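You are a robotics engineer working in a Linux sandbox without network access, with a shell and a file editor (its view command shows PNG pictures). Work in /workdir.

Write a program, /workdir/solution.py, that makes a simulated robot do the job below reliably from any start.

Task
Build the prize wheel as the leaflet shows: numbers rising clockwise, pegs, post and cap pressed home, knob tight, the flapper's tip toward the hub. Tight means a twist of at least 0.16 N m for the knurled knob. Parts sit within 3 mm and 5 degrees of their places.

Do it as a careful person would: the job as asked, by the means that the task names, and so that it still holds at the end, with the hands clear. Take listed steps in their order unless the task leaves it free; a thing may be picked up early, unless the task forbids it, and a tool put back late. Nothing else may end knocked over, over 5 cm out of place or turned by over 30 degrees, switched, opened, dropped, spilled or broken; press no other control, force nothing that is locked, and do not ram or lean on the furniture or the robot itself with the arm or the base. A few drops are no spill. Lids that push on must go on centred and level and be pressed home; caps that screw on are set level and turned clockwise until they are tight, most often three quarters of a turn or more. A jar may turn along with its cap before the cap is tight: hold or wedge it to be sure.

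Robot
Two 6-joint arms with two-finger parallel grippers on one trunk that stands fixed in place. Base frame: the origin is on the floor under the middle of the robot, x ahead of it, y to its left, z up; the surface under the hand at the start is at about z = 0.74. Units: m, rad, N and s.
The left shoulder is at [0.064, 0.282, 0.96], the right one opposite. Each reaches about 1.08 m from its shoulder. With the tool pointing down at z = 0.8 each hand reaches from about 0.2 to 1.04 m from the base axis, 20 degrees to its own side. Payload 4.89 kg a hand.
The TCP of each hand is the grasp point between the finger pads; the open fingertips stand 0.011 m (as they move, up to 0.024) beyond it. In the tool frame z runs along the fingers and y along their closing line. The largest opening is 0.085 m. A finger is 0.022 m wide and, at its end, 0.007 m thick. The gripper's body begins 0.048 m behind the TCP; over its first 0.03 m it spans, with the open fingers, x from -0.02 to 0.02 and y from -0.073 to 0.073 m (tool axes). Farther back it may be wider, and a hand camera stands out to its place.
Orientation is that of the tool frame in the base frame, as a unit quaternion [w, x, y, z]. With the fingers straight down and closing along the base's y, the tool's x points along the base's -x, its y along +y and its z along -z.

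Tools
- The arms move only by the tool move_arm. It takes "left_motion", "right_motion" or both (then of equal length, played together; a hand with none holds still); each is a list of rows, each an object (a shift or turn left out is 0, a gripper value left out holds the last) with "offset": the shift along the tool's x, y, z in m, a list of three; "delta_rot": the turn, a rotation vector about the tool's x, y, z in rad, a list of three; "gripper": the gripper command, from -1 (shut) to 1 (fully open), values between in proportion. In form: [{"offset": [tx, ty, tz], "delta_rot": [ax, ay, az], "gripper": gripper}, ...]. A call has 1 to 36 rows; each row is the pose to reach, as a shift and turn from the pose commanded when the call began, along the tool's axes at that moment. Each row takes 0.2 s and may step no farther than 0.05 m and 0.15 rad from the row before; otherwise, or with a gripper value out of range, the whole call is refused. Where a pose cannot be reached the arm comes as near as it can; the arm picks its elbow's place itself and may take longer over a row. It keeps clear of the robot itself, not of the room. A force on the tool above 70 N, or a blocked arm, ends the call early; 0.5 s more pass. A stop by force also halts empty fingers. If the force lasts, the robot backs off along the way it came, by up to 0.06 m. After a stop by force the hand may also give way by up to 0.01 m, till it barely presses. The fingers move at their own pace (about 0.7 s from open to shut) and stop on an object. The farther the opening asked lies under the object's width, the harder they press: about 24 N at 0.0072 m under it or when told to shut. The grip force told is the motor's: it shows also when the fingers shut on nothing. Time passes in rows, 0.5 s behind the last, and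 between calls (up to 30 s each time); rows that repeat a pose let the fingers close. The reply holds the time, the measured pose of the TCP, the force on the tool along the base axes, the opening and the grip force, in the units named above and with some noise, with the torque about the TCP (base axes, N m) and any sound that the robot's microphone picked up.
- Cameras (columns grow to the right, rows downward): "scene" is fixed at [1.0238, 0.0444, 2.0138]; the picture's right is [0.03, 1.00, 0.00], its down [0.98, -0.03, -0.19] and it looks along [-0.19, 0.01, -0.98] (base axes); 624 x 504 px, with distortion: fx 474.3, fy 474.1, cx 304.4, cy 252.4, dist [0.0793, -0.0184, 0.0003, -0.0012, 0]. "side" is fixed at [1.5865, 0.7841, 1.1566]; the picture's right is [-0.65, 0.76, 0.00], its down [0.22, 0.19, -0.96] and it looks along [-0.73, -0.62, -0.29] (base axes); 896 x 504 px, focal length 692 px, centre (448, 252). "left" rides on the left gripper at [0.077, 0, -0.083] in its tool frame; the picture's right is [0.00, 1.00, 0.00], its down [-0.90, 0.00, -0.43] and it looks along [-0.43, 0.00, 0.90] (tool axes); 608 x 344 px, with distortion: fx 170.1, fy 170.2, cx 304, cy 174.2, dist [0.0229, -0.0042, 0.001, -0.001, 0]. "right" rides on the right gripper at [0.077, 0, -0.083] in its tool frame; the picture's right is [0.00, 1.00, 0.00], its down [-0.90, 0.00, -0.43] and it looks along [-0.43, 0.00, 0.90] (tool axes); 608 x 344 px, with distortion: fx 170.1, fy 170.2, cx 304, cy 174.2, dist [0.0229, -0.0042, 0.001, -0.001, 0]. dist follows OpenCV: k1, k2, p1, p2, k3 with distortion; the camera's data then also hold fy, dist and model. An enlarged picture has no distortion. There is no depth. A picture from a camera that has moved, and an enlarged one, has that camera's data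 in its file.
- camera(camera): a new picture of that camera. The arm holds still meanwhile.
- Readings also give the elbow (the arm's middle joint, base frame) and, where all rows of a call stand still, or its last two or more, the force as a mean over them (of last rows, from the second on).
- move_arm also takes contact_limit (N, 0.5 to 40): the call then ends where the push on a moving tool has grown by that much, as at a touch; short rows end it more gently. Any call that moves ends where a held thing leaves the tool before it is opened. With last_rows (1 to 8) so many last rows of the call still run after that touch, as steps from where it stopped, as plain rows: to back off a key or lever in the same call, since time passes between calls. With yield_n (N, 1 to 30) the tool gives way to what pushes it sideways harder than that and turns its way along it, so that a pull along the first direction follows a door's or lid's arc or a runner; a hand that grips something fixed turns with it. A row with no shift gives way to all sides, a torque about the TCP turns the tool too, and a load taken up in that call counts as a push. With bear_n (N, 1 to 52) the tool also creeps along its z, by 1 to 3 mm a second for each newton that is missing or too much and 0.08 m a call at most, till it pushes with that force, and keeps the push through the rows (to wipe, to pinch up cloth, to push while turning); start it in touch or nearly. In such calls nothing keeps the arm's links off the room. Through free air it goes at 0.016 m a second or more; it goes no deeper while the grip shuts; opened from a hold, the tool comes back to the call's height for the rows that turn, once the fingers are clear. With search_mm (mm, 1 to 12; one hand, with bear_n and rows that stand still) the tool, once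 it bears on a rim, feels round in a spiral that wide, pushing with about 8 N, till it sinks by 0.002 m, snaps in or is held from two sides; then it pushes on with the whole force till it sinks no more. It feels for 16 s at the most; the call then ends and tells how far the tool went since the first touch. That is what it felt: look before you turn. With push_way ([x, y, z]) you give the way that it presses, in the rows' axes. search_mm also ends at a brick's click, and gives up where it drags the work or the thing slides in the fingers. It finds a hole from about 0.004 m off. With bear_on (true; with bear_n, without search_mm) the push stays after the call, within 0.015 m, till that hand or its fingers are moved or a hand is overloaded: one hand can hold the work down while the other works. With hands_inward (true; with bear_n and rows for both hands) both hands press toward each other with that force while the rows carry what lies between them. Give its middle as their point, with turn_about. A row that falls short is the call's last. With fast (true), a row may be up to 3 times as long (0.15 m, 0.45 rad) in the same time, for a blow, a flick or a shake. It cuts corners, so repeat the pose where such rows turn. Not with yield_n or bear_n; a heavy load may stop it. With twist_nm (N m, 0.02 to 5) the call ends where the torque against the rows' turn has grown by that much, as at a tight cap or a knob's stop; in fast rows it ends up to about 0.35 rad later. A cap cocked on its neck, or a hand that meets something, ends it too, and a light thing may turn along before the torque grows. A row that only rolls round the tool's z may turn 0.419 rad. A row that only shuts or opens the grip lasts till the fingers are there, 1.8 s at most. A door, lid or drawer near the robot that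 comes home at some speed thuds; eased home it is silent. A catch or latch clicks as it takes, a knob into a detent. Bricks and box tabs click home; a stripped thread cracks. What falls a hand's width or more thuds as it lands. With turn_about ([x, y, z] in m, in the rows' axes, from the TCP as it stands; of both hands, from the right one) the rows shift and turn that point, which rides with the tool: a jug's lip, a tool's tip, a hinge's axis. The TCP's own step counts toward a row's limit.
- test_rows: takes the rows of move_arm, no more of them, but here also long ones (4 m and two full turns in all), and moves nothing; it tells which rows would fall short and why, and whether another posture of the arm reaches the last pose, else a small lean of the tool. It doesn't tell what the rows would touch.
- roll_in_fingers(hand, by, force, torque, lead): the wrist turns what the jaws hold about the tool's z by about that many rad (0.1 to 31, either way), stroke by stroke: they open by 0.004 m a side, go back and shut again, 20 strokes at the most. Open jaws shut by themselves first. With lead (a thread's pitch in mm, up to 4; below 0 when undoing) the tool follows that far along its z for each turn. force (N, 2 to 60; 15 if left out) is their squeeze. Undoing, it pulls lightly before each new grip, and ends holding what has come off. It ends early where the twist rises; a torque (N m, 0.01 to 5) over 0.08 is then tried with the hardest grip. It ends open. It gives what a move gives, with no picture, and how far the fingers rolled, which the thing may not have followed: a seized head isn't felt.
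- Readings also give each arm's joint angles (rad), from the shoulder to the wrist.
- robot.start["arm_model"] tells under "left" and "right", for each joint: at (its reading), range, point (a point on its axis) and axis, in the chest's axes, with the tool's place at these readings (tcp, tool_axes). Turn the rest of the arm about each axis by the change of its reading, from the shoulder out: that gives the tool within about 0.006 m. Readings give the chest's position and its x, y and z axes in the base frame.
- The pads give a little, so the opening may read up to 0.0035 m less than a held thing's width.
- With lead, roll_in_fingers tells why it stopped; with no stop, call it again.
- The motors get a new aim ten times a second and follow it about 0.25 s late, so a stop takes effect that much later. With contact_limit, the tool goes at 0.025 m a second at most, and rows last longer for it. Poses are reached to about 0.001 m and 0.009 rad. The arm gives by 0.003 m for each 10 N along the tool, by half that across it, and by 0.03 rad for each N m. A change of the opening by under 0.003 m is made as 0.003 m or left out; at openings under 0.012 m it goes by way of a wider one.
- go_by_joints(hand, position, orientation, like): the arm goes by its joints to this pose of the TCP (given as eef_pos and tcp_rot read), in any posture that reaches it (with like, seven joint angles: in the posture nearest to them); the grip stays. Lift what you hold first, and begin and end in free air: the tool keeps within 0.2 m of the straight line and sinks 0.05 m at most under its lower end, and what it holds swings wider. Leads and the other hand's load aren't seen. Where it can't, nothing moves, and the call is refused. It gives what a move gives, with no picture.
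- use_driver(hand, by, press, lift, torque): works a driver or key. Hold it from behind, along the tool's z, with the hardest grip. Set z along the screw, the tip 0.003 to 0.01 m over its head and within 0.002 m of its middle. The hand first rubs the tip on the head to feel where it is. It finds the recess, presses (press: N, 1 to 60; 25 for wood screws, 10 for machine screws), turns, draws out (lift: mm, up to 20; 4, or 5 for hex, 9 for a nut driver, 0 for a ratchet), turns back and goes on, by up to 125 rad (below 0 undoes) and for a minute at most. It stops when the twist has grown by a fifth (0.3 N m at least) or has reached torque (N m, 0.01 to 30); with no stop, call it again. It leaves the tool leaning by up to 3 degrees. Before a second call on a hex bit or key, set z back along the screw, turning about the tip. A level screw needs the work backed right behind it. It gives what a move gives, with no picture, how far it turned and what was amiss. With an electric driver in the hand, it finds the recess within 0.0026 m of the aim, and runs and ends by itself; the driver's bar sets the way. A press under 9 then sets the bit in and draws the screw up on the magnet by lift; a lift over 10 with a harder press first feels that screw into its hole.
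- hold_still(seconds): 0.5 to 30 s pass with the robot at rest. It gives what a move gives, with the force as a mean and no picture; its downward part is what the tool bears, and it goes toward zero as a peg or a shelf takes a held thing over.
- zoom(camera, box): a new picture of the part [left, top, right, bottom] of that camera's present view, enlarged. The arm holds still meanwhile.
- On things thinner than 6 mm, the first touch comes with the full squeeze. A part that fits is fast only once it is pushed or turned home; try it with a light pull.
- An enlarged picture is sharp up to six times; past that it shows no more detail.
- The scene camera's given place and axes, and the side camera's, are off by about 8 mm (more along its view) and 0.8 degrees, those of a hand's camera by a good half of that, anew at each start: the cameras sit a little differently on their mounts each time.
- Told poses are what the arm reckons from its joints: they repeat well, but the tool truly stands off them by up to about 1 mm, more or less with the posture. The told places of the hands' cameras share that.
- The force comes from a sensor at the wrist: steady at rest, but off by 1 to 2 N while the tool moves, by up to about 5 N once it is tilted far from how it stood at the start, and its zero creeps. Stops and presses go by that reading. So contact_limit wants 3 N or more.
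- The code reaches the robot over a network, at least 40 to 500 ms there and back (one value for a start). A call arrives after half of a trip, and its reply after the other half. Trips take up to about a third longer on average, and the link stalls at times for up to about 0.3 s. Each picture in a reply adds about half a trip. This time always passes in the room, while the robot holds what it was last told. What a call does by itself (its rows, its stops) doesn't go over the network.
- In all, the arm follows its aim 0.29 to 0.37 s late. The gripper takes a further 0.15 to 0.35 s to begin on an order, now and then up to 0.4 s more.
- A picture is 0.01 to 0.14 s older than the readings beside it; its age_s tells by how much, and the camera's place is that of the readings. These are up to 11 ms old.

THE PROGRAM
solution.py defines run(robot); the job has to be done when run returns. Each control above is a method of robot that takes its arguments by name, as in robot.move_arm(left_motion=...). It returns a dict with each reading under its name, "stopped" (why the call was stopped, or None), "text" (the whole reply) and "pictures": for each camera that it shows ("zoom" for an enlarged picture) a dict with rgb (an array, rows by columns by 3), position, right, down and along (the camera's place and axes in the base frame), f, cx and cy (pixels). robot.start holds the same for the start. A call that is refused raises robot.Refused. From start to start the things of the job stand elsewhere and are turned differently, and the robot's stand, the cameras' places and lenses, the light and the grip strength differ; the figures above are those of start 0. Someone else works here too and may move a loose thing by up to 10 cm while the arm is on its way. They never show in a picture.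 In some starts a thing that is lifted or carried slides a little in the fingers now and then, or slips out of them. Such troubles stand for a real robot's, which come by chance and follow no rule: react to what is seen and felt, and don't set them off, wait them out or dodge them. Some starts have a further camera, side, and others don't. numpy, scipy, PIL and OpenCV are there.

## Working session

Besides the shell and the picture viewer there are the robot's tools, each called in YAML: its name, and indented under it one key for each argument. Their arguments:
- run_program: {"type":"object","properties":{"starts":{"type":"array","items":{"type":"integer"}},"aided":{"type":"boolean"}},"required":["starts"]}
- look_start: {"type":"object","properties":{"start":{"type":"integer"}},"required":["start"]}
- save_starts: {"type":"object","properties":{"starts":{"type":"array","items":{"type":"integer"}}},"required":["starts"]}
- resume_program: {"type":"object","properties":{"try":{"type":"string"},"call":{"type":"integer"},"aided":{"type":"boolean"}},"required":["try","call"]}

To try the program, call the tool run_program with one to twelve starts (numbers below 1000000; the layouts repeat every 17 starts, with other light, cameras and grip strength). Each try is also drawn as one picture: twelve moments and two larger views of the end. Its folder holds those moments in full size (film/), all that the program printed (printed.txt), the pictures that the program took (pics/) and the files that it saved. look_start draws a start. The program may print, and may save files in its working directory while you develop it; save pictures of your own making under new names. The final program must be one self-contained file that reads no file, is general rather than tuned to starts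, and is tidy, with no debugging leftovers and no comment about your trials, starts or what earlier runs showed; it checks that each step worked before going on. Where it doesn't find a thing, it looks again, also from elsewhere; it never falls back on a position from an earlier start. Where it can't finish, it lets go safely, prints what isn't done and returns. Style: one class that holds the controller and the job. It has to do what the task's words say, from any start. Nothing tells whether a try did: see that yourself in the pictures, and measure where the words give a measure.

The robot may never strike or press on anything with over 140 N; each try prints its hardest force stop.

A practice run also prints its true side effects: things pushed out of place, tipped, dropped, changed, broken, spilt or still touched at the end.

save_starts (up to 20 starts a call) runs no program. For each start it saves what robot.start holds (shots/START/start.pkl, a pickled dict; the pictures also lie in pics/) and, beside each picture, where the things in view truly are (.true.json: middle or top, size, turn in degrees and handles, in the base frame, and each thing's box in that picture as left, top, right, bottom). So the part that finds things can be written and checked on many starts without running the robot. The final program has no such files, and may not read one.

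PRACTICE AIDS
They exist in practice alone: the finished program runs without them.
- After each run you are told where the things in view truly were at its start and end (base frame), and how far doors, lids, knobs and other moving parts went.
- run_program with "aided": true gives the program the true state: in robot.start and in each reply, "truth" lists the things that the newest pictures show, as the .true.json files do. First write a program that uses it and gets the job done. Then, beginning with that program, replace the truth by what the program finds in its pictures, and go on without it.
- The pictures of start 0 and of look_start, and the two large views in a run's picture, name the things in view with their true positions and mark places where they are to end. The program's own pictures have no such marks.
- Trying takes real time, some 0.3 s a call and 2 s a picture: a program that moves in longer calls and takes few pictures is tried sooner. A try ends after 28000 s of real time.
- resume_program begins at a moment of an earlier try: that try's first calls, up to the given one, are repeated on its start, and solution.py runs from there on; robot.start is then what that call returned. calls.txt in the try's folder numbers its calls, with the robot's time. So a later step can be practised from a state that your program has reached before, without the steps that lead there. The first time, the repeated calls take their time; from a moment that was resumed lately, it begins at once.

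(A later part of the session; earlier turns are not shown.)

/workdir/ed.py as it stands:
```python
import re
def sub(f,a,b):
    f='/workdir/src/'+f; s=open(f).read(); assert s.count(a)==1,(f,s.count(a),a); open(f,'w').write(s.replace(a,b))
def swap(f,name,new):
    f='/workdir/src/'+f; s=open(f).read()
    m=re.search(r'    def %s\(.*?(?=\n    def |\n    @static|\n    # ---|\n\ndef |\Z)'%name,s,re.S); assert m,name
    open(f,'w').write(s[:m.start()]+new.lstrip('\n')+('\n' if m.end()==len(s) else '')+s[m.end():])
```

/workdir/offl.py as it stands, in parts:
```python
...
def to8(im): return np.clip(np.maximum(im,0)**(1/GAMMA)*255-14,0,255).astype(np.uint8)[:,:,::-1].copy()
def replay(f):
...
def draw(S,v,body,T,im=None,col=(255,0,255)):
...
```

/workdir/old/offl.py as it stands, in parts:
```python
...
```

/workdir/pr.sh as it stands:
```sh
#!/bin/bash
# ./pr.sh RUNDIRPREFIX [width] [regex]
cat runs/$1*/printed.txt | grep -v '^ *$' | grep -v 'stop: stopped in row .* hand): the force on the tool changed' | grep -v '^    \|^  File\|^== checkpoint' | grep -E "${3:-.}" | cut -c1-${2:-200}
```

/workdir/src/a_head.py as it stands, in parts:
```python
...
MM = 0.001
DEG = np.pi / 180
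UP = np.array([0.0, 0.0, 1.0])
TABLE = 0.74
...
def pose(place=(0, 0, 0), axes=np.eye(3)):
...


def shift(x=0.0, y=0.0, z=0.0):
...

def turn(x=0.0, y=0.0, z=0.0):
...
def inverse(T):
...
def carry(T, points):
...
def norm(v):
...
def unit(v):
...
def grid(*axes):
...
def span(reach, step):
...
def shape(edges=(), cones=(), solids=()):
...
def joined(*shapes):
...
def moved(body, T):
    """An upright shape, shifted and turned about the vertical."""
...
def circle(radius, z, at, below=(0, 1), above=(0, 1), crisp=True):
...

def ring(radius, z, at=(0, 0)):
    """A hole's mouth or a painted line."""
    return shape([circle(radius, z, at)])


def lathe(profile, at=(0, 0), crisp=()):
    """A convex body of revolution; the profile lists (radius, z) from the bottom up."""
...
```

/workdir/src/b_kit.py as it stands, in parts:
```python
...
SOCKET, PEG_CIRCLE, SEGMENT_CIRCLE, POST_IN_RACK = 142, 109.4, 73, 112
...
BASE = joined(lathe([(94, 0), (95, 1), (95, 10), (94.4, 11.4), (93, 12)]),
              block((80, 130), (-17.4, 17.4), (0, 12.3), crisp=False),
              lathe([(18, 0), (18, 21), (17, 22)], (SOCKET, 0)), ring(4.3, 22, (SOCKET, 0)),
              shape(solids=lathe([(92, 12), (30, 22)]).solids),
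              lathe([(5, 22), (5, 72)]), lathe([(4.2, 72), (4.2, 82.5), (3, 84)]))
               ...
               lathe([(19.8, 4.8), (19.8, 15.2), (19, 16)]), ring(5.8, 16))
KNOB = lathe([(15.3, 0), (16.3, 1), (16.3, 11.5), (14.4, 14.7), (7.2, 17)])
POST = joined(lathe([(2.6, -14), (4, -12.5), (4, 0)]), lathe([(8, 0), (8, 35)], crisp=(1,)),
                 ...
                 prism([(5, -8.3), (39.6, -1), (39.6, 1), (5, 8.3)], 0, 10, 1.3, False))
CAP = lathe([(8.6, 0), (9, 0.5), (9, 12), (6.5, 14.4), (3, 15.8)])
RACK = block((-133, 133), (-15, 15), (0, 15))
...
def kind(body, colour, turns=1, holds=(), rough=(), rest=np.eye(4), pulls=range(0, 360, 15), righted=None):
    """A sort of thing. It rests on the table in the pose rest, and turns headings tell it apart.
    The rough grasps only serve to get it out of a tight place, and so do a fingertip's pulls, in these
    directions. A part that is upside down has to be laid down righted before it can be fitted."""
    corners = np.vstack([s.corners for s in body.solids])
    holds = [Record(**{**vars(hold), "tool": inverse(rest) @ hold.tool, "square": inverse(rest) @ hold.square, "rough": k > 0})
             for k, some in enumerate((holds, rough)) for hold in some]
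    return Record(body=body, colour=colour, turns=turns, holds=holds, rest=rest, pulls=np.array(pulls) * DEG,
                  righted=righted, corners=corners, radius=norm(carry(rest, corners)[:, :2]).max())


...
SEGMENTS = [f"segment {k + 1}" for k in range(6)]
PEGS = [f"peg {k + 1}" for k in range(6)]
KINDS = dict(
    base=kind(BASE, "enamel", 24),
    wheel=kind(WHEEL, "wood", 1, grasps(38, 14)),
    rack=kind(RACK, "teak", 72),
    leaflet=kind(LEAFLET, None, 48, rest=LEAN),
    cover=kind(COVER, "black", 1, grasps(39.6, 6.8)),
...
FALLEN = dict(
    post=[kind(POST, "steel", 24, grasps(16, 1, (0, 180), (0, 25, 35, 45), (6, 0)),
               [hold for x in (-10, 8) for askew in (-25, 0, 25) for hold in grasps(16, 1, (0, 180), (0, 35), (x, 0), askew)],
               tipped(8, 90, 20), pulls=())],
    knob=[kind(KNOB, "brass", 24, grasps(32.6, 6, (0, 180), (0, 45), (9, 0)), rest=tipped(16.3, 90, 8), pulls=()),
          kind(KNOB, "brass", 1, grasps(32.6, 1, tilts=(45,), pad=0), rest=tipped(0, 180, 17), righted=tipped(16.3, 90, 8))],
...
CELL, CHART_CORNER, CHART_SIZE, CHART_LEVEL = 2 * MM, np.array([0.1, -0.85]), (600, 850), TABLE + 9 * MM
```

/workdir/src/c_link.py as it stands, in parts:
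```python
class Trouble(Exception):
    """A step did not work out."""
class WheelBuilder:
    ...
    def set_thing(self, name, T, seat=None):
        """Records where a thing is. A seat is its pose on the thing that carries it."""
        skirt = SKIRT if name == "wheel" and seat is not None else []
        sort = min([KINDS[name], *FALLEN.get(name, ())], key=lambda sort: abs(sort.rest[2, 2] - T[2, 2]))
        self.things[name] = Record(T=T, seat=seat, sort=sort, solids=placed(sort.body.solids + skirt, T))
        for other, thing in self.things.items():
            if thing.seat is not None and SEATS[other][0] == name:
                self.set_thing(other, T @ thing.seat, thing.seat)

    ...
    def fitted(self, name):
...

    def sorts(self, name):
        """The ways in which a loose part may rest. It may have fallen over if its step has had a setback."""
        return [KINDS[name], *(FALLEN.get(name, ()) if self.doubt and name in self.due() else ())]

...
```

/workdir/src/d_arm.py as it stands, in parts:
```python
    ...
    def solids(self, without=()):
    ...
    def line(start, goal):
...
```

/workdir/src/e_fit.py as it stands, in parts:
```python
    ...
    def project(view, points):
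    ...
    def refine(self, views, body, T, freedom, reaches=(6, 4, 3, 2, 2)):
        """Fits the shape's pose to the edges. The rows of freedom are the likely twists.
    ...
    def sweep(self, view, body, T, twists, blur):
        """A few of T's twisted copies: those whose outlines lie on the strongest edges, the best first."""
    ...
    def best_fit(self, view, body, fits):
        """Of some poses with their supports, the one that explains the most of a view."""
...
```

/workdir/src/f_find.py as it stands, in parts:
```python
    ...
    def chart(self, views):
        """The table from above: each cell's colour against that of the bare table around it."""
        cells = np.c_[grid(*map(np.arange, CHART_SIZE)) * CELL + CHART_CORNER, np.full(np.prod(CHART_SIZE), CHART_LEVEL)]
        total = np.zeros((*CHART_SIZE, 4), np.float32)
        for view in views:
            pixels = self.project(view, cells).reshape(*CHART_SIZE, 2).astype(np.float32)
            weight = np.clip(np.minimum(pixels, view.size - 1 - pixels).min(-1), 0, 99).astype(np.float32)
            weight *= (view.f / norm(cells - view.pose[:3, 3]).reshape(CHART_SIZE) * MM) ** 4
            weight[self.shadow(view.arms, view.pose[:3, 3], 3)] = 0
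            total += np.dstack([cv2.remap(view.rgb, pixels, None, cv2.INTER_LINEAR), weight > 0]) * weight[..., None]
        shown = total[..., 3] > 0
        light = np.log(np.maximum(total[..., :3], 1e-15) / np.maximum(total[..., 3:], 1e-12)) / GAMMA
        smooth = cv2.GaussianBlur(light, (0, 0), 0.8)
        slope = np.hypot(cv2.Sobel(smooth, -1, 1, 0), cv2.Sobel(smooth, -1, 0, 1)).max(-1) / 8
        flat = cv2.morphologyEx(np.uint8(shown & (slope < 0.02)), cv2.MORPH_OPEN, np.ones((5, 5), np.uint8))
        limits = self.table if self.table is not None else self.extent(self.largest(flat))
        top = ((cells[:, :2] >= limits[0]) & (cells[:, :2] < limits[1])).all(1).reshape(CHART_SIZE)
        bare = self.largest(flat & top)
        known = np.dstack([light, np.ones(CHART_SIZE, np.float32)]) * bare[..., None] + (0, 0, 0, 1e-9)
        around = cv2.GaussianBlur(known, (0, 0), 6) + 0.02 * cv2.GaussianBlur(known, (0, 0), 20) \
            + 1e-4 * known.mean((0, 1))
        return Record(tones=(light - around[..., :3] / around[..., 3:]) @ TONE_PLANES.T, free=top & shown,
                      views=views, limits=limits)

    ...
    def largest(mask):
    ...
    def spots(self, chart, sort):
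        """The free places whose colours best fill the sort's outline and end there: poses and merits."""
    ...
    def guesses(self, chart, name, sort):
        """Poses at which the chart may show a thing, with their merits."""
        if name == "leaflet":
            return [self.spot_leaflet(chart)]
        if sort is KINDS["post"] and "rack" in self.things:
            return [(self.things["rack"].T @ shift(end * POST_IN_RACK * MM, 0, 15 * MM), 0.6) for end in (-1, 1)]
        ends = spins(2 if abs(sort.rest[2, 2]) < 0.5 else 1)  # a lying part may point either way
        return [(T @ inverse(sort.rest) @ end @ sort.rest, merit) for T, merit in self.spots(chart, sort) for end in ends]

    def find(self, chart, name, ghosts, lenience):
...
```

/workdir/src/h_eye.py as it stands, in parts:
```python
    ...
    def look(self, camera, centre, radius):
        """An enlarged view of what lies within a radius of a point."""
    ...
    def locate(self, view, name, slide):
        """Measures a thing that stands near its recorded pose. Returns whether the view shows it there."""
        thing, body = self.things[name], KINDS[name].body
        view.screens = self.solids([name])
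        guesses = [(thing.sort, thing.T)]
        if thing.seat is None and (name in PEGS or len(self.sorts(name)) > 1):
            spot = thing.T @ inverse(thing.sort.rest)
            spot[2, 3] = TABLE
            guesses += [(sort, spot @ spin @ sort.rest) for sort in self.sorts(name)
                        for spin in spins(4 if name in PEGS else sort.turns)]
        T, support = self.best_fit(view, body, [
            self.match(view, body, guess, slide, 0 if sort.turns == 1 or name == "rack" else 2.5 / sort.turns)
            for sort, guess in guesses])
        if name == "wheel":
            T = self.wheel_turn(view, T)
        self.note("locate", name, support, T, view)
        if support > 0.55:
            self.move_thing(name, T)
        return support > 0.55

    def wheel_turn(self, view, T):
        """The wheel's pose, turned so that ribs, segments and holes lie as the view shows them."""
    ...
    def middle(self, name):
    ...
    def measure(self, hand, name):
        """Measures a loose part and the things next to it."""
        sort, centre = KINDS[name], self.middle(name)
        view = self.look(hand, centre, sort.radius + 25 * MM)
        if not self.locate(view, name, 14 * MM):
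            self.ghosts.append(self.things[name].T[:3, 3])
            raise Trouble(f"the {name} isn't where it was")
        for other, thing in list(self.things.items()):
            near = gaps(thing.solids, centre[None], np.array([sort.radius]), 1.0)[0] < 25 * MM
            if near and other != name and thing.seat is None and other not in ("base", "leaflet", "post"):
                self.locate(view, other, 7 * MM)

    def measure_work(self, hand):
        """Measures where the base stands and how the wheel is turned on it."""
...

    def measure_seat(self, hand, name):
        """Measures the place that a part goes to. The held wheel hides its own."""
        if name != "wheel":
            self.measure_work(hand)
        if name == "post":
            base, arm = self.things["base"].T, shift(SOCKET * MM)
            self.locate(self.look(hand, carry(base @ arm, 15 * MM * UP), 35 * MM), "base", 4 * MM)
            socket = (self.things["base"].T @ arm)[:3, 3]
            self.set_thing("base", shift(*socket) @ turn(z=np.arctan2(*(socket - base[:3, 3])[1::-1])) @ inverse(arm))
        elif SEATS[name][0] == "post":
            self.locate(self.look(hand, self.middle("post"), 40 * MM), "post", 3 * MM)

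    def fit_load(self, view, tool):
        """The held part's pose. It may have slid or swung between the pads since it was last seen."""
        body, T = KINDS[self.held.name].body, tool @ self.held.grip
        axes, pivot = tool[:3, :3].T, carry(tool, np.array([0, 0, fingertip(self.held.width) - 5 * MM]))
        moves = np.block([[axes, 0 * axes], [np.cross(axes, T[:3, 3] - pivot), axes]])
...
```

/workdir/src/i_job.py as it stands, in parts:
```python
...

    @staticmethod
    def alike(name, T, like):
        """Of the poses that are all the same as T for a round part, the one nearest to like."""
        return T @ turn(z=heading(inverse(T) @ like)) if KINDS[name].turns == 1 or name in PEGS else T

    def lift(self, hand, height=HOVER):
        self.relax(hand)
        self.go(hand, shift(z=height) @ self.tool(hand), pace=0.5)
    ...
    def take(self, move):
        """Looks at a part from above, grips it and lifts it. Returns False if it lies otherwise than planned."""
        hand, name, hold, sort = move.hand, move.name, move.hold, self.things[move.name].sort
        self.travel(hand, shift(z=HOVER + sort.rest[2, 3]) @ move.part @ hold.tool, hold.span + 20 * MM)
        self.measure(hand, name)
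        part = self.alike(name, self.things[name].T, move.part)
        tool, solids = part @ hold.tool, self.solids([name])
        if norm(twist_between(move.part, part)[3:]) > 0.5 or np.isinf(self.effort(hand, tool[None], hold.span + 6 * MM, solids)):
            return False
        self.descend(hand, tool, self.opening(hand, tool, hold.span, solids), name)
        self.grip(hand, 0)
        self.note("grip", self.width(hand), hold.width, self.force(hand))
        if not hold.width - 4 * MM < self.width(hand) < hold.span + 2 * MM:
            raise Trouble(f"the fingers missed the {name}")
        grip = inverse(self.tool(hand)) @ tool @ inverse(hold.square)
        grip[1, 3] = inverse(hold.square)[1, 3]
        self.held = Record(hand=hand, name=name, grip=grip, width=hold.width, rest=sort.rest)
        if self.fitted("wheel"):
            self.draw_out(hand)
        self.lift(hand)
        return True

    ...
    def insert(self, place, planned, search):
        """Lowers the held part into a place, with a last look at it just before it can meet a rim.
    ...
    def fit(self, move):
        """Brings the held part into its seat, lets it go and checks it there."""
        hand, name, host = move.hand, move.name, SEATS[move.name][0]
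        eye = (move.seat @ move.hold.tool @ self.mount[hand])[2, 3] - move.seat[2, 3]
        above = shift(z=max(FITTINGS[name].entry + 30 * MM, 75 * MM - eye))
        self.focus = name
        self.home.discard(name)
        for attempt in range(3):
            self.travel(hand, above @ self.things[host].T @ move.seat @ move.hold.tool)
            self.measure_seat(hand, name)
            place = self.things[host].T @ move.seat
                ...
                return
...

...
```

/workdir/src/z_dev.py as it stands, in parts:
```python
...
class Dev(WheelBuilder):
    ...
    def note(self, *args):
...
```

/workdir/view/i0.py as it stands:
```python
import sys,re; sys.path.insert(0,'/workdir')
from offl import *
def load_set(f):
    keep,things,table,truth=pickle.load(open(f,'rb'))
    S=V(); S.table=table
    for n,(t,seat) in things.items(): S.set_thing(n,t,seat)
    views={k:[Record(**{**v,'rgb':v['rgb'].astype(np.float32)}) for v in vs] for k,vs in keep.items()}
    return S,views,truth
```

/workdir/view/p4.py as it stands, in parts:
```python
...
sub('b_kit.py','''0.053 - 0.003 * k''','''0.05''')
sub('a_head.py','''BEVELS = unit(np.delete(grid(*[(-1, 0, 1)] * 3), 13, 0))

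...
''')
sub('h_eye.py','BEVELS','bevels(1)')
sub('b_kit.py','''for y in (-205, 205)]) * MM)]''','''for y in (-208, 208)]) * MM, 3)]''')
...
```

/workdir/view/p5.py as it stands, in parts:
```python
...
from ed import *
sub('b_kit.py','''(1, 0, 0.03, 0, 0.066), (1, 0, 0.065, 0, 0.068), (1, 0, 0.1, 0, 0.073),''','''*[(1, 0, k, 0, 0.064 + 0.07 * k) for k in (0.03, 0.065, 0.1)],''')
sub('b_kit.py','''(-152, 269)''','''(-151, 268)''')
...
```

View /workdir/view/m.png

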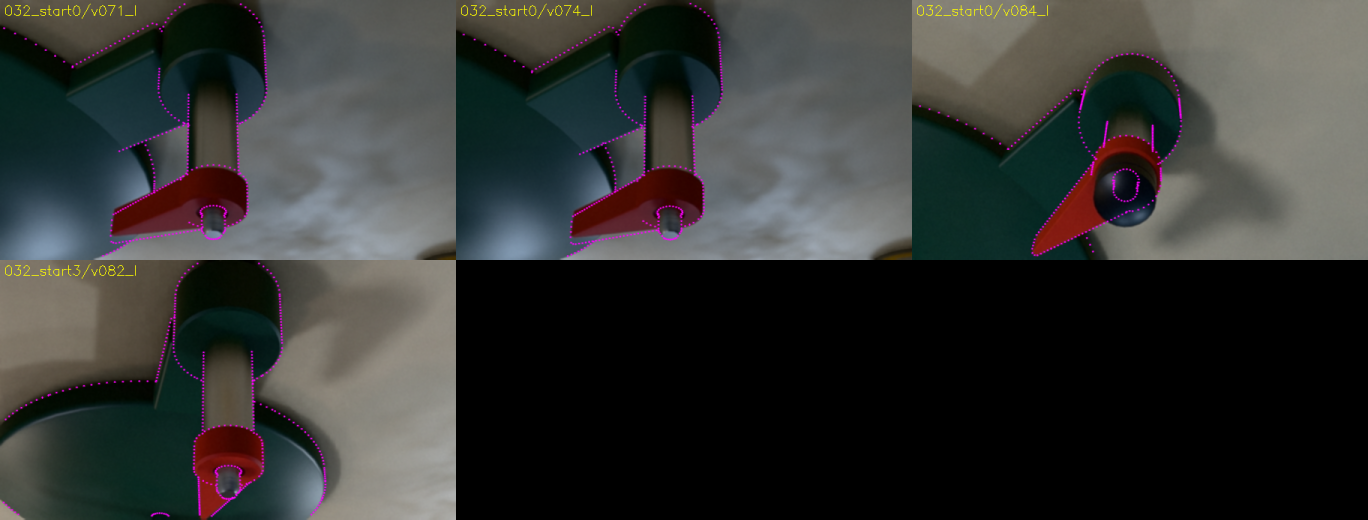

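```bash
cd /workdir && cp -r src old/src_0430 && cat > /tmp/e1.py <<'E'
import sys; sys.path.insert(0,'/workdir')
from ed import *
sub('f_find.py','''self.extent(self.largest(flat))''','''self.extent(flat)''')
sub('f_find.py','''    @staticmethod
    def extent(bare):
        """The near and far corners of the table top."""
        limits = [np.flatnonzero(count >= 0.4 * count.max())[[0, -1]] for count in
                  (np.ptp(np.where(bare, k, k[bare].mean()), axis=1 - a) * (bare.mean(1 - a) > 0.1)
                   for a, k in enumerate(np.indices(CHART_SIZE)[::-1]))]
''','''    def extent(self, flat):
        """The near and far corners of the table top, which is the largest wide patch of even colour."""
        bare = self.largest(cv2.morphologyEx(flat, cv2.MORPH_OPEN, np.ones((11, 11), np.uint8)))
        limits = [np.flatnonzero(count >= 0.25 * count.max())[[0, -1]] for count in (bare.sum(1), bare.sum(0))]
''')
sub('f_find.py','''        ends = spins(2 if abs(sort.rest[2, 2]) < 0.5 else 1)  # a lying part may point either way
        return [(T @ inverse(sort.rest) @ end @ sort.rest, merit) for T, merit in self.spots(chart, sort) for end in ends]
''','''        return [(T, merit) for spot, merit in self.spots(chart, sort) for T in self.either_way(sort, spot)]

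    @staticmethod
    def either_way(sort, T):
        """A pose and, for a part that lies on its side, the pose with the ends changed."""
        return T @ inverse(sort.rest) @ spins(2 if sort.lying else 1) @ sort.rest
''')
sub('b_kit.py','''                  righted=righted, corners=corners, radius=norm(carry(rest, corners)[:, :2]).max())''',
'''                  lying=abs(rest[2, 2]) < 0.1, righted=righted, corners=corners, radius=norm(carry(rest, corners)[:, :2]).max())''')
sub('c_link.py','''        sort = min([KINDS[name], *FALLEN.get(name, ())], key=lambda sort: abs(sort.rest[2, 2] - T[2, 2]))
        self.things''','''        sort = self.sort_at(name, T)
        self.things''')
sub('c_link.py','''    def sorts(self, name):''','''    @staticmethod
    def sort_at(name, T):
        return min([KINDS[name], *FALLEN.get(name, ())], key=lambda sort: abs(sort.rest[2, 2] - T[2, 2]))

    def sorts(self, name):''')
swap('e_fit.py','match','''
    def match(self, view, body, T, slide, swing=0.0, steps=8, tries=1):
        """Finds a shape that stands within slide and swing of T, at T's height."""
        scale = view.f / norm(T[:3, 3] - view.pose[:3, 3])
        step = max(slide / steps, 1.5 / scale)
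        angles = span(swing, step / norm(body.edges[:, :3]).max())
        twists = grid(span(slide, step), span(slide, step), [0], [0], [0], angles)
        freedom = np.diag([4 * MM, 4 * MM, 0.3 * MM, 0, 0, 0.1 if swing else 0])
        return self.best_fit(view, body, [self.refine([view], body, guess, freedom, (int(1.5 * step * scale) + 1, 4, 3, 2, 2))
                                          for guess in self.sweep(view, body, T, twists, max(0.7 * step * scale, 1.2))[:tries]])
''')
sub('h_eye.py','''            guesses += [(sort, spot @ spin @ sort.rest) for sort in self.sorts(name)
                        for spin in spins(4 if name in PEGS else sort.turns)]''','''            guesses += [(sort, spot @ spin @ sort.rest) for sort in self.sorts(name) if sort is not KINDS["post"]
                        for spin in spins(4 if name in PEGS else sort.turns)]''')
sub('h_eye.py','''        if name == "wheel":
            T = self.wheel_turn(view, T)
''','''        if name == "wheel":
            T = self.wheel_turn(view, T)
        elif name in FALLEN and self.sort_at(name, T).lying:
            T, support = self.best_fit(view, body, [self.match(view, body, guess, 5 * MM, 0.1, 10, tries=4)
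                                                    for guess in self.either_way(self.sort_at(name, T), T)])
''')
sub('h_eye.py','''        sort, centre = KINDS[name], self.middle(name)
        view = self.look(hand, centre, sort.radius + 25 * MM)''','''        sort, centre = self.things[name].sort, self.middle(name)
        view = self.look(hand, centre, sort.radius + 25 * MM)''')
swap('h_eye.py','measure_seat','''
    def measure_seat(self, hand, name):
        """Measures the place that a part goes to. The held wheel hides its own."""
        if name != "wheel":
            self.measure_work(hand)
        if name in MAST:
            base, arm, riders = self.things["base"].T, shift(SOCKET * MM), MAST[:MAST.index(name)]
            body = joined(BASE, *[moved(KINDS[rider].body, inverse(base) @ self.things[rider].T) for rider in riders])
            view = self.look(hand, carry(base @ arm, (40 if riders else 15) * MM * UP), 40 * MM)
            view.screens = self.solids(["base", *riders])
            T, support = self.match(view, body, base, 4 * MM, 0.1)
            self.note("socket", "base", support, T, view, (T @ arm - base @ arm)[:3, 3] / MM)
            if support > 0.55:
                socket = (T @ arm)[:3, 3]
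                self.set_thing("base", shift(*socket) @ turn(z=np.arctan2(*(socket - base[:3, 3])[1::-1])) @ inverse(arm))
''')
sub('b_kit.py','''PEGS = [f"peg {k + 1}" for k in range(6)]
''','''PEGS = [f"peg {k + 1}" for k in range(6)]
MAST = ["post", "flapper", "cap"]
''')
sub('i_job.py','''            raise Trouble(f"the fingers missed the {name}")
        grip =''','''            self.ghosts.append(part[:3, 3])
            raise Trouble(f"the fingers missed the {name}")
        grip =''')
E
python3 /tmp/e1.py && grep -n "rest\[2, 2\]" src/*.py
```

```text
src/b_kit.py:121:                  lying=abs(rest[2, 2]) < 0.1, righted=righted, corners=corners, radius=norm(carry(rest, corners)[:, :2]).max())
src/c_link.py:47:        return min([KINDS[name], *FALLEN.get(name, ())], key=lambda sort: abs(sort.rest[2, 2] - T[2, 2]))
src/g_plan.py:30:        extra = [abs(hold.tilt) / (45 * DEG) * (0.9 if sort.rest[2, 2] > 0.5 else 0.1) + hold.rough for hold in sort.holds]
```

```bash
cd /workdir && cat > view/k4.py <<'E'
from i0 import *
fs=sorted(glob.glob('runs/032_start*/v*locate_post.pkl')+glob.glob('runs/032_start*/v*locate_cap.pkl')+glob.glob('runs/032_start*/v*locate_knob.pkl')+glob.glob('runs/032_start*/v*locate_flapper.pkl'))
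ims=[]
for f in fs:
    S,v,name,T=replay(f)
    if S.fitted(name) or S.things[name].T[2,3]>TABLE+0.0145 and name=='post': continue
    if S.things[name].sort is KINDS[name] and abs(T[2,2]-1)<0.01 and name!='post': continue
    S.doubt=1; S.due=lambda:[name]
    t0=time.time()
    S.locate(v,name,14*MM)
    _,_,sup,B,_=S.notes[-1]
    print(f[5:35],'%.2f zz %.1f %.1fs'%(sup,B[2,2],time.time()-t0),'moved',(B-T)[:2,3]/MM,'dir %.2f'%(B[:3,2]@T[:3,2]))
    im=draw(S,v,KINDS[name].body,B); cv2.putText(im,f[14:20]+' %.2f'%sup,(5,24),0,0.9,(0,255,0),2); ims.append(cv2.resize(im,None,fx=0.42,fy=0.42,interpolation=cv2.INTER_AREA))
while len(ims)%6: ims.append(0*ims[0])
cv2.imwrite('view/m.png',np.vstack([np.hstack(ims[k:k+6]) for k in range(0,min(len(ims),48),6)]))
E
python3 view/k4.py
```

```text
032_start0/v009_locate_knob.pk 0.95 zz 1.0 0.9s moved [ 0. -0.] dir 1.00
032_start0/v019_locate_post.pk 0.76 zz 0.0 2.1s moved [-27.582   0.506] dir 0.00
032_start0/v020_locate_post.pk 0.66 zz 0.0 1.9s moved [-34.146  -2.162] dir -0.99
032_start0/v022_locate_post.pk 0.74 zz 0.0 2.0s moved [-0.065  2.601] dir 1.00
032_start0/v024_locate_post.pk 0.74 zz 0.0 1.7s moved [-7.09  -2.524] dir 0.00
032_start0/v026_locate_post.pk 0.67 zz 0.0 1.7s moved [34.841  3.196] dir -1.00
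032_start0/v068_locate_cap.pkl 0.82 zz 0.0 0.9s moved [0.093 0.016] dir 1.00
032_start0/v081_locate_cap.pkl 0.00 zz -1.0 0.7s moved [0. 0.] dir 1.00
032_start1/v008_locate_knob.pk 0.69 zz 0.0 1.0s moved [-0.003  0.003] dir 1.00
032_start2/v007_locate_knob.pk 0.92 zz -1.0 0.8s moved [-0.001  0.001] dir 1.00
032_start2/v008_locate_knob.pk 0.72 zz 0.0 1.0s moved [-0.007 -0.001] dir 1.00
032_start2/v022_locate_post.pk 0.40 zz 0.0 1.7s moved [1.011 3.656] dir 1.00
032_start2/v025_locate_post.pk 0.33 zz 0.0 1.7s moved [3.277 5.9  ] dir 1.00
032_start2/v030_locate_post.pk 0.39 zz 0.0 1.7s moved [ 8.545 28.82 ] dir 0.00
032_start2/v035_locate_post.pk 0.49 zz 0.0 1.8s moved [ 0.036 13.152] dir 1.00
032_start2/v040_locate_post.pk 0.55 zz 0.0 1.9s moved [-0.881 -2.642] dir 0.98
032_start2/v042_locate_post.pk 0.28 zz 0.0 2.1s moved [ -0.147 -36.701] dir -1.00
032_start3/v008_locate_knob.pk 0.97 zz -1.0 0.9s moved [-0.     0.001] dir 1.00
032_start3/v009_locate_knob.pk 1.00 zz -1.0 0.9s moved [ 0. -0.] dir 1.00
032_start3/v010_locate_knob.pk 0.80 zz 0.0 1.2s moved [-0.01  -0.011] dir 1.00
032_start3/v022_locate_post.pk 0.73 zz 0.0 2.0s moved [-2.065 -1.232] dir 1.00
032_start3/v023_locate_post.pk 0.66 zz 0.0 1.8s moved [-34.316 -26.861] dir 0.00
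032_start3/v025_locate_post.pk 0.80 zz 0.0 1.7s moved [-29.92  -18.155] dir -1.00
032_start3/v026_locate_post.pk 0.69 zz 0.0 2.0s moved [-25.065 -14.775] dir 0.00
032_start3/v028_locate_post.pk 0.75 zz 0.0 2.1s moved [-0.055 -0.037] dir 1.00
032_start3/v029_locate_post.pk 0.72 zz 0.0 2.0s moved [1.169 0.678] dir 1.00
032_start3/v049_locate_flapper 0.71 zz 0.0 2.7s moved [-0.026  0.012] dir 1.00
032_start3/v068_locate_cap.pkl 0.82 zz 0.0 1.2s moved [0.083 0.02 ] dir 1.00
032_start3/v069_locate_cap.pkl 0.71 zz 0.0 1.2s moved [-0.277 11.192] dir -1.00
032_start3/v072_locate_cap.pkl 0.78 zz 0.0 1.2s moved [-12.367  -0.924] dir -1.00
032_start3/v073_locate_cap.pkl 0.82 zz 0.0 1.2s moved [ 0.046 -0.002] dir 1.00
032_start3/v074_locate_cap.pkl 0.81 zz 0.0 1.1s moved [ 0.206 -0.346] dir 1.00
032_start3/v080_locate_cap.pkl 0.71 zz 0.0 1.1s moved [-0.045  0.006] dir 1.00
```

View /workdir/view/m.png

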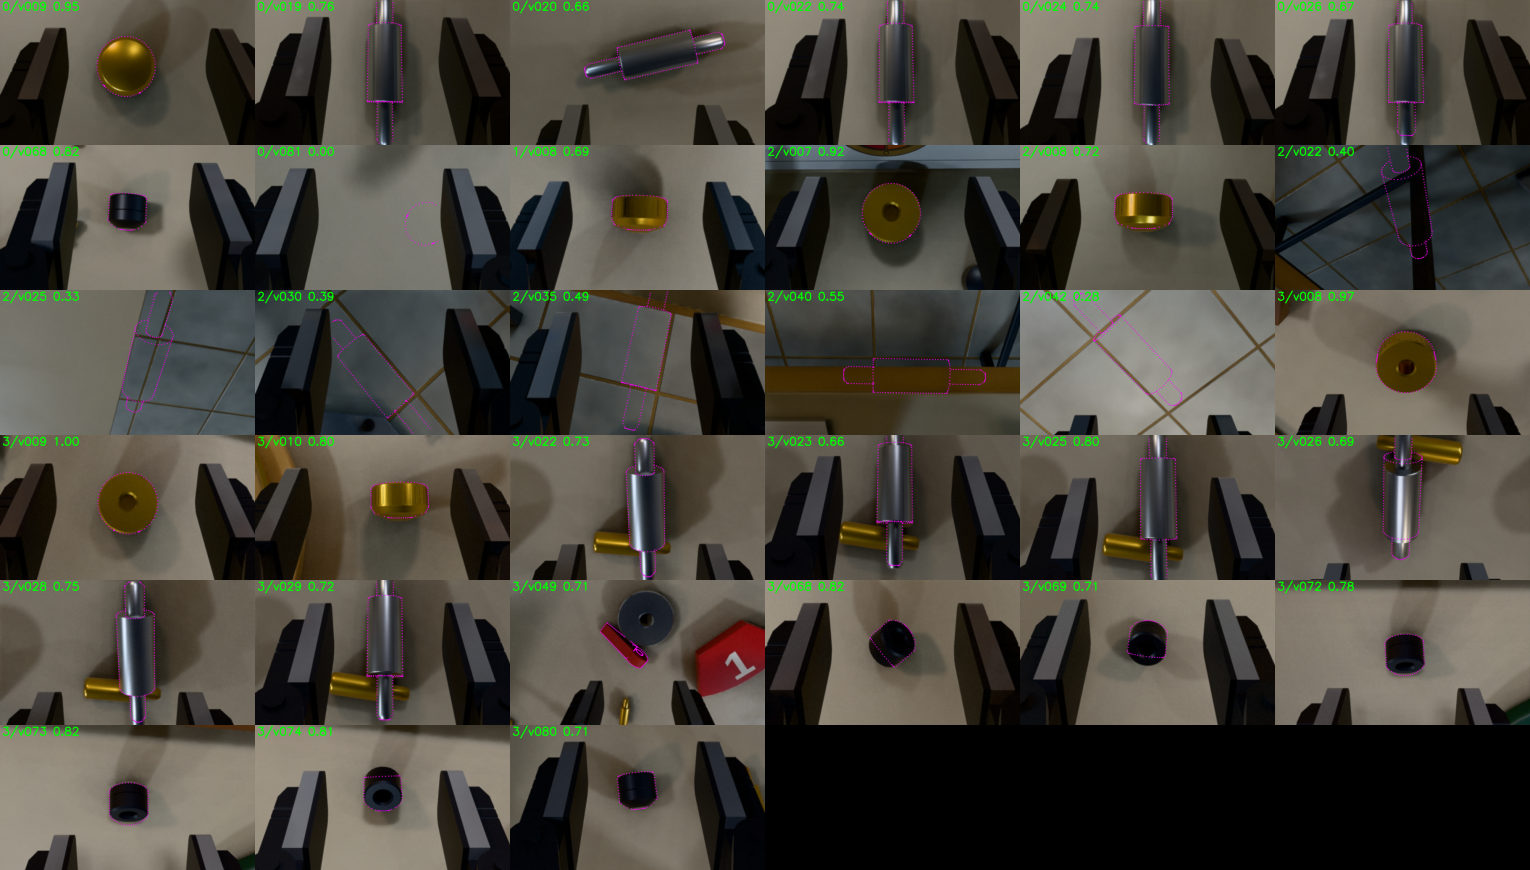

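```bash
cd /workdir && cat > /tmp/e2.py <<'E'
import sys; sys.path.insert(0,'/workdir')
from ed import *
sub('a_head.py','''def ring(radius, z, at=(0, 0)):
    """A hole's mouth or a painted line."""
    return shape([circle(radius, z, at)])''','''def ring(radius, z, at=(0, 0), face=1):
    """A hole's mouth or a painted line, on a face that looks up or down."""
    return shape([circle(radius, z, at, (0, face), (0, face))])''')
sub('b_kit.py','''KNOB = lathe([(15.3, 0), (16.3, 1), (16.3, 11.5), (14.4, 14.7), (7.2, 17)])''','''KNOB = joined(lathe([(15.3, 0), (16.3, 1), (16.3, 11.5), (14.4, 14.7), (7.2, 17)]), ring(4.6, 0, face=-1))''')
sub('b_kit.py','''CAP = lathe([(8.6, 0), (9, 0.5), (9, 12), (6.5, 14.4), (3, 15.8)])''','''CAP = joined(lathe([(8.6, 0), (9, 0.5), (9, 12), (6.5, 14.4), (3, 15.8)], crisp=(0,)), ring(4, 0, face=-1))''')
E
python3 /tmp/e2.py
sed -e "s/glob.glob('runs\/032_start\*\/v\*locate_post.pkl')+//; s/fx=0.42,fy=0.42/fx=0.62,fy=0.62/; s/%6/%4/; s/k:k+6/k:k+4/; s/48),6/48),4/" view/k4.py > view/k5.py && python3 view/k5.py
```

```text
032_start0/v009_locate_knob.pk 0.95 zz 1.0 0.9s moved [ 0. -0.] dir 1.00
032_start0/v068_locate_cap.pkl 0.82 zz 0.0 1.1s moved [0.093 0.016] dir 1.00
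032_start0/v081_locate_cap.pkl 0.00 zz -1.0 0.9s moved [0. 0.] dir 1.00
032_start1/v008_locate_knob.pk 0.69 zz 0.0 1.1s moved [-0.003  0.003] dir 1.00
032_start2/v007_locate_knob.pk 0.88 zz -1.0 0.9s moved [ 0.033 -0.02 ] dir 1.00
032_start2/v008_locate_knob.pk 0.72 zz 0.0 1.1s moved [-0.007 -0.001] dir 1.00
032_start3/v008_locate_knob.pk 0.89 zz -1.0 0.9s moved [-0.006  0.004] dir 1.00
032_start3/v009_locate_knob.pk 0.97 zz -1.0 0.9s moved [-0.005 -0.024] dir 1.00
032_start3/v010_locate_knob.pk 0.80 zz 0.0 1.1s moved [-0.01  -0.011] dir 1.00
032_start3/v049_locate_flapper 0.71 zz 0.0 2.2s moved [-0.026  0.012] dir 1.00
032_start3/v068_locate_cap.pkl 0.54 zz -1.0 0.8s moved [-0.31  6.55] dir -0.00
032_start3/v069_locate_cap.pkl 0.57 zz -1.0 0.9s moved [-0.3    6.877] dir 0.00
032_start3/v072_locate_cap.pkl 0.67 zz 0.0 1.1s moved [-12.472  -0.722] dir -1.00
032_start3/v073_locate_cap.pkl 0.68 zz 0.0 1.1s moved [-0.003 -0.073] dir 1.00
032_start3/v074_locate_cap.pkl 0.81 zz 0.0 1.0s moved [ 0.206 -0.346] dir 1.00
032_start3/v080_locate_cap.pkl 0.52 zz -1.0 0.9s moved [ 2.261 -7.728] dir 0.00
```

View /workdir/view/m.png

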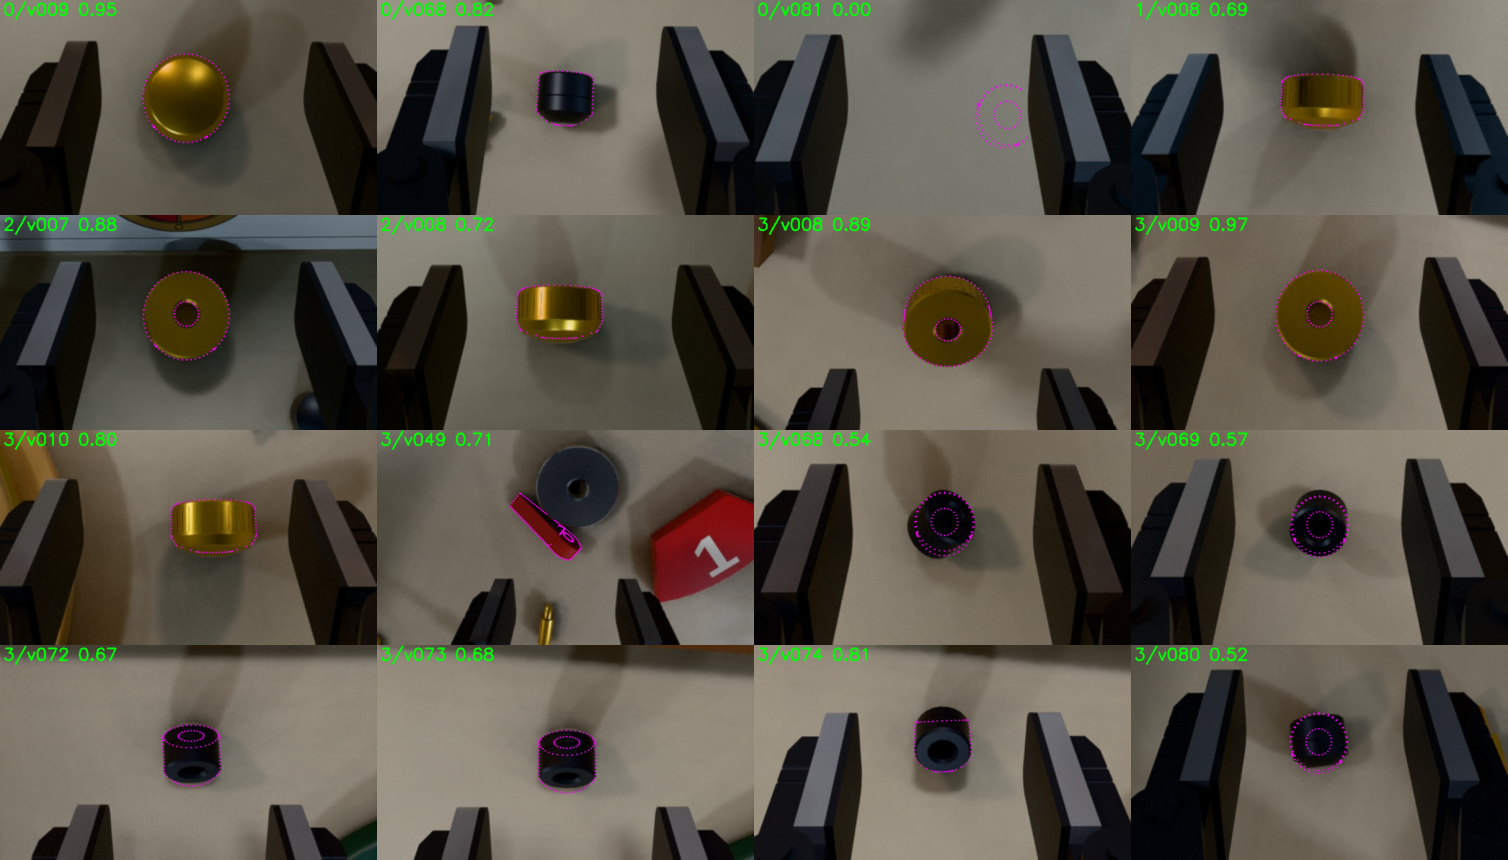

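```bash
cd /workdir && ./pr.sh 032_start3 170 | grep -n -A70 "v066" | cut -c1-190 | head -90; cat > view/k6.py <<'E'
from i0 import *
ims=[]
for n in (68,69,72,73,74,80):
    f=glob.glob('runs/032_start3/v%03d_*.pkl'%n)[0]
    S,v,name,T=replay(f)
    c=S.project(v,carry(T,np.array([0,0,8*MM]))).astype(int)
    im=to8(np.minimum(v.rgb*3,1))[max(c[1]-90,0):c[1]+90,c[0]-90:c[0]+90]
    im=cv2.resize(im,(400,400),interpolation=cv2.INTER_CUBIC)
    ray=unit(carry(T,np.array([0,0,8*MM]))-v.pose[:3,3])
    up=S.project(v,carry(T,np.array([0,0,8*MM]))+UP*0.01)-S.project(v,carry(T,np.array([0,0,8*MM])))
    cv2.arrowedLine(im,(40,340),(int(40+up[0]*2.2),int(340+up[1]*2.2)),(0,255,0),2)
    cv2.putText(im,'v%d off-vertical %.0f'%(n,np.arccos(-ray[2])/DEG),(5,20),0,0.6,(0,0,255),2); ims.append(im)
cv2.imwrite('view/m.png',np.vstack([np.hstack(ims[k:k+3]) for k in (0,3)]))
E
python3 view/k6.py
```

```text
155:[361 629s] load cap 1 (567.4 55.9 49.7 h30.0 t0.0) v066 [-0.28 -0.59  0.21  0.16 -0.06  0.05]
156-thrown cap [ 0.64 -0.42] [1.   0.09]
157-Setback: test release.
158-[366 642s] work base 0.9794 (691.0 -40.7 -0.2 h90.3 t0.0)
159-[367 642s] locate leaflet 0.9907 (462.2 -19.5 -0.3 h-0.2 t61.0) v067
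160-[377 642s] plan cap right  tilt 45 w18 cost 3.2 turn 0 [ 0.66 -0.27]
161-[379 658s] locate cap 0.7595 (631.4 -465.7 8.9 h100.0 t90.0) v068
162-[379 658s] plan cap right  tilt 45 w18 cost 0.8 turn 0 
163-[382 666s] locate cap 0.7093 (630.8 -466.2 8.9 h90.3 t90.0) v069
164-[384 671s] at grasp [ 0.52 -0.5  -0.63  0.49 -0.76 -4.16] [0.4 0.3 0.1]
165-[385 672s] grip 0.0179 0.018 [-0.2  0.4  0.9]
166-[387 674s] load cap 0.5688 (632.1 -466.5 59.0 h1.0 t90.0) v070 [ 0.5  -0.8   0.07 -0.14 -0.06  5.14]
167-Setback: the cap doesn't sit in the fingers as it should.
168-[390 683s] laid cap 0.05273
169-[394 691s] work base 0.9795 (691.0 -40.7 -0.2 h90.3 t0.0)
170-[395 691s] locate leaflet 0.9901 (462.1 -19.7 -0.3 h-0.2 t61.0) v071
171-[405 691s] plan cap right  tilt 0 w18 cost 0.1 turn 0 
172-[407 706s] locate cap 0.7426 (586.7 -155.9 8.8 h-175.0 t90.0) v072
173-[407 706s] plan cap left  tilt 0 w18 cost 3.1 turn 0 [0.55 0.36]
174-[410 716s] locate cap 0.8177 (574.8 -156.9 8.9 h5.6 t90.0) v073
175-[410 716s] plan cap left  tilt 35 w18 cost 1.1 turn 0 
176-[412 720s] locate cap 0.7075 (574.6 -156.9 9.0 h5.2 t90.0) v074
177-[414 725s] at grasp [ 0.23 -1.06 -0.44 -6.43 -3.12  1.13] [ 0.1 -0.4  0.2]
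178-[415 726s] grip 0.0179 0.018 [0.4 0.1 1. ]
179-[417 728s] load cap 0.7767 (575.3 -158.4 63.5 h-174.9 t103.9) v075 [  2.19  -0.18  -4.13   0.29 242.49  -2.01]
180-thrown cap [0.64 0.38] [-0.79  0.61]
181-Setback: test release.
182-[422 741s] work base 0.9776 (691.0 -40.7 -0.2 h90.3 t0.0)
183-[423 741s] locate leaflet 0.9901 (462.2 -19.5 -0.3 h-0.2 t61.0) v076
184-[433 741s] plan cap left  tilt 0 w18 cost 0.2 turn 0 
185-[435 758s] locate cap 0.963 (731.5 386.7 0.2 h0.0 t0.0) v077
186-[437 763s] at grasp [ 0.06  0.51  0.01 -6.21 -1.2  -1.06] [ 0.1 -0.3  0.8]
187-[438 764s] grip 0.0179 0.018 [ 0.  -0.3  0.6]
188-[440 766s] load cap 0.9881 (731.8 387.1 50.6 h-15.0 t0.0) v078 [-0.09  0.37 -0.5  -0.18 -0.09 -0.08]
189-thrown cap [0.54 0.16] [-0.51 -0.86]
190-Setback: test release.
191-[445 777s] work base 0.9934 (691.0 -40.7 -0.2 h90.3 t0.0)
192-[446 777s] locate leaflet 0.9899 (462.1 -19.6 -0.4 h-0.2 t61.0) v079
193-[456 777s] plan cap left  tilt 45 w18 cost 0.7 turn 0 
194-[458 793s] locate cap 0.6964 (580.3 173.6 8.8 h-72.1 t90.0) v080
195-[460 798s] at grasp [ 0.18 -0.65 -0.39  0.38 -0.28 -2.81] [-0.4 -0.2 -0.2]
196-[461 799s] grip 0.0175 0.018 [-0.5 -0.2  0. ]
197-[464 806s] locate base 0.9413 (691.8 -41.2 -0.3 h90.1 t0.0) v081
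198-[465 806s] locate post 0.9351 (691.2 101.8 21.2 h90.1 t0.0) v082
199-[467 809s] load cap 0.9118 (691.3 102.1 81.6 h-74.5 t0.0) v083 [ 1.07  0.45  0.51  0.14  1.06 -6.28]
200-[468 812s] down cap 3.022 [-0.3 -0.1  0.2] [ 0.04  0.36  3.02 -0.56  2.18 -7.48]
201-[471 815s] locate base 0.9421 (691.3 -41.5 -0.3 h90.1 t0.0) v084
202-[472 815s] inspect cap 0.931 (691.2 100.5 67.2 h90.1 t0.0) v085 [-0.94 -0.44  1.05  0.68  0.02 -0.  ]
203-[474 819s] locate base 0.8934 (691.7 -40.9 -0.3 h90.3 t0.0) v086
204-[475 819s] inspect cap 1 (691.2 101.4 67.4 h90.3 t0.7) v087 [ -0.65  -0.59   1.2   -2.69 -12.26   0.  ]
205-[477] heard snap cap
206-[477 823s] touched cap [-0.1   0.36  0.83 -1.97  4.01  5.04] [ 0.5 -0.6 -0.2]
207-[479 826s] pressed cap 12 True [-0.    0.36  0.33  0.    0.    5.04] [-2.2  0.9 12.6]
208-[483 831s] locate base 0.9407 (691.5 -41.2 -0.3 h90.3 t0.0) v088
209-[484 831s] inspect cap 0.963 (690.8 101.7 66.8 h90.3 t0.4) v089 [-0.12 -0.42  0.59 -5.21 -3.51 -0.  ]
210-[486 834s] locate base 0.9337 (691.5 -40.8 -0.3 h90.0 t0.0) v090
211-[487 834s] inspect flapper 0.9877 (691.1 101.4 56.1 h-88.1 t0.0) v091 [ 0.74 -0.05 -0.13  0.    0.   -2.  ]
212-The prize wheel is built.
213-real 1005 s, 488 calls
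```

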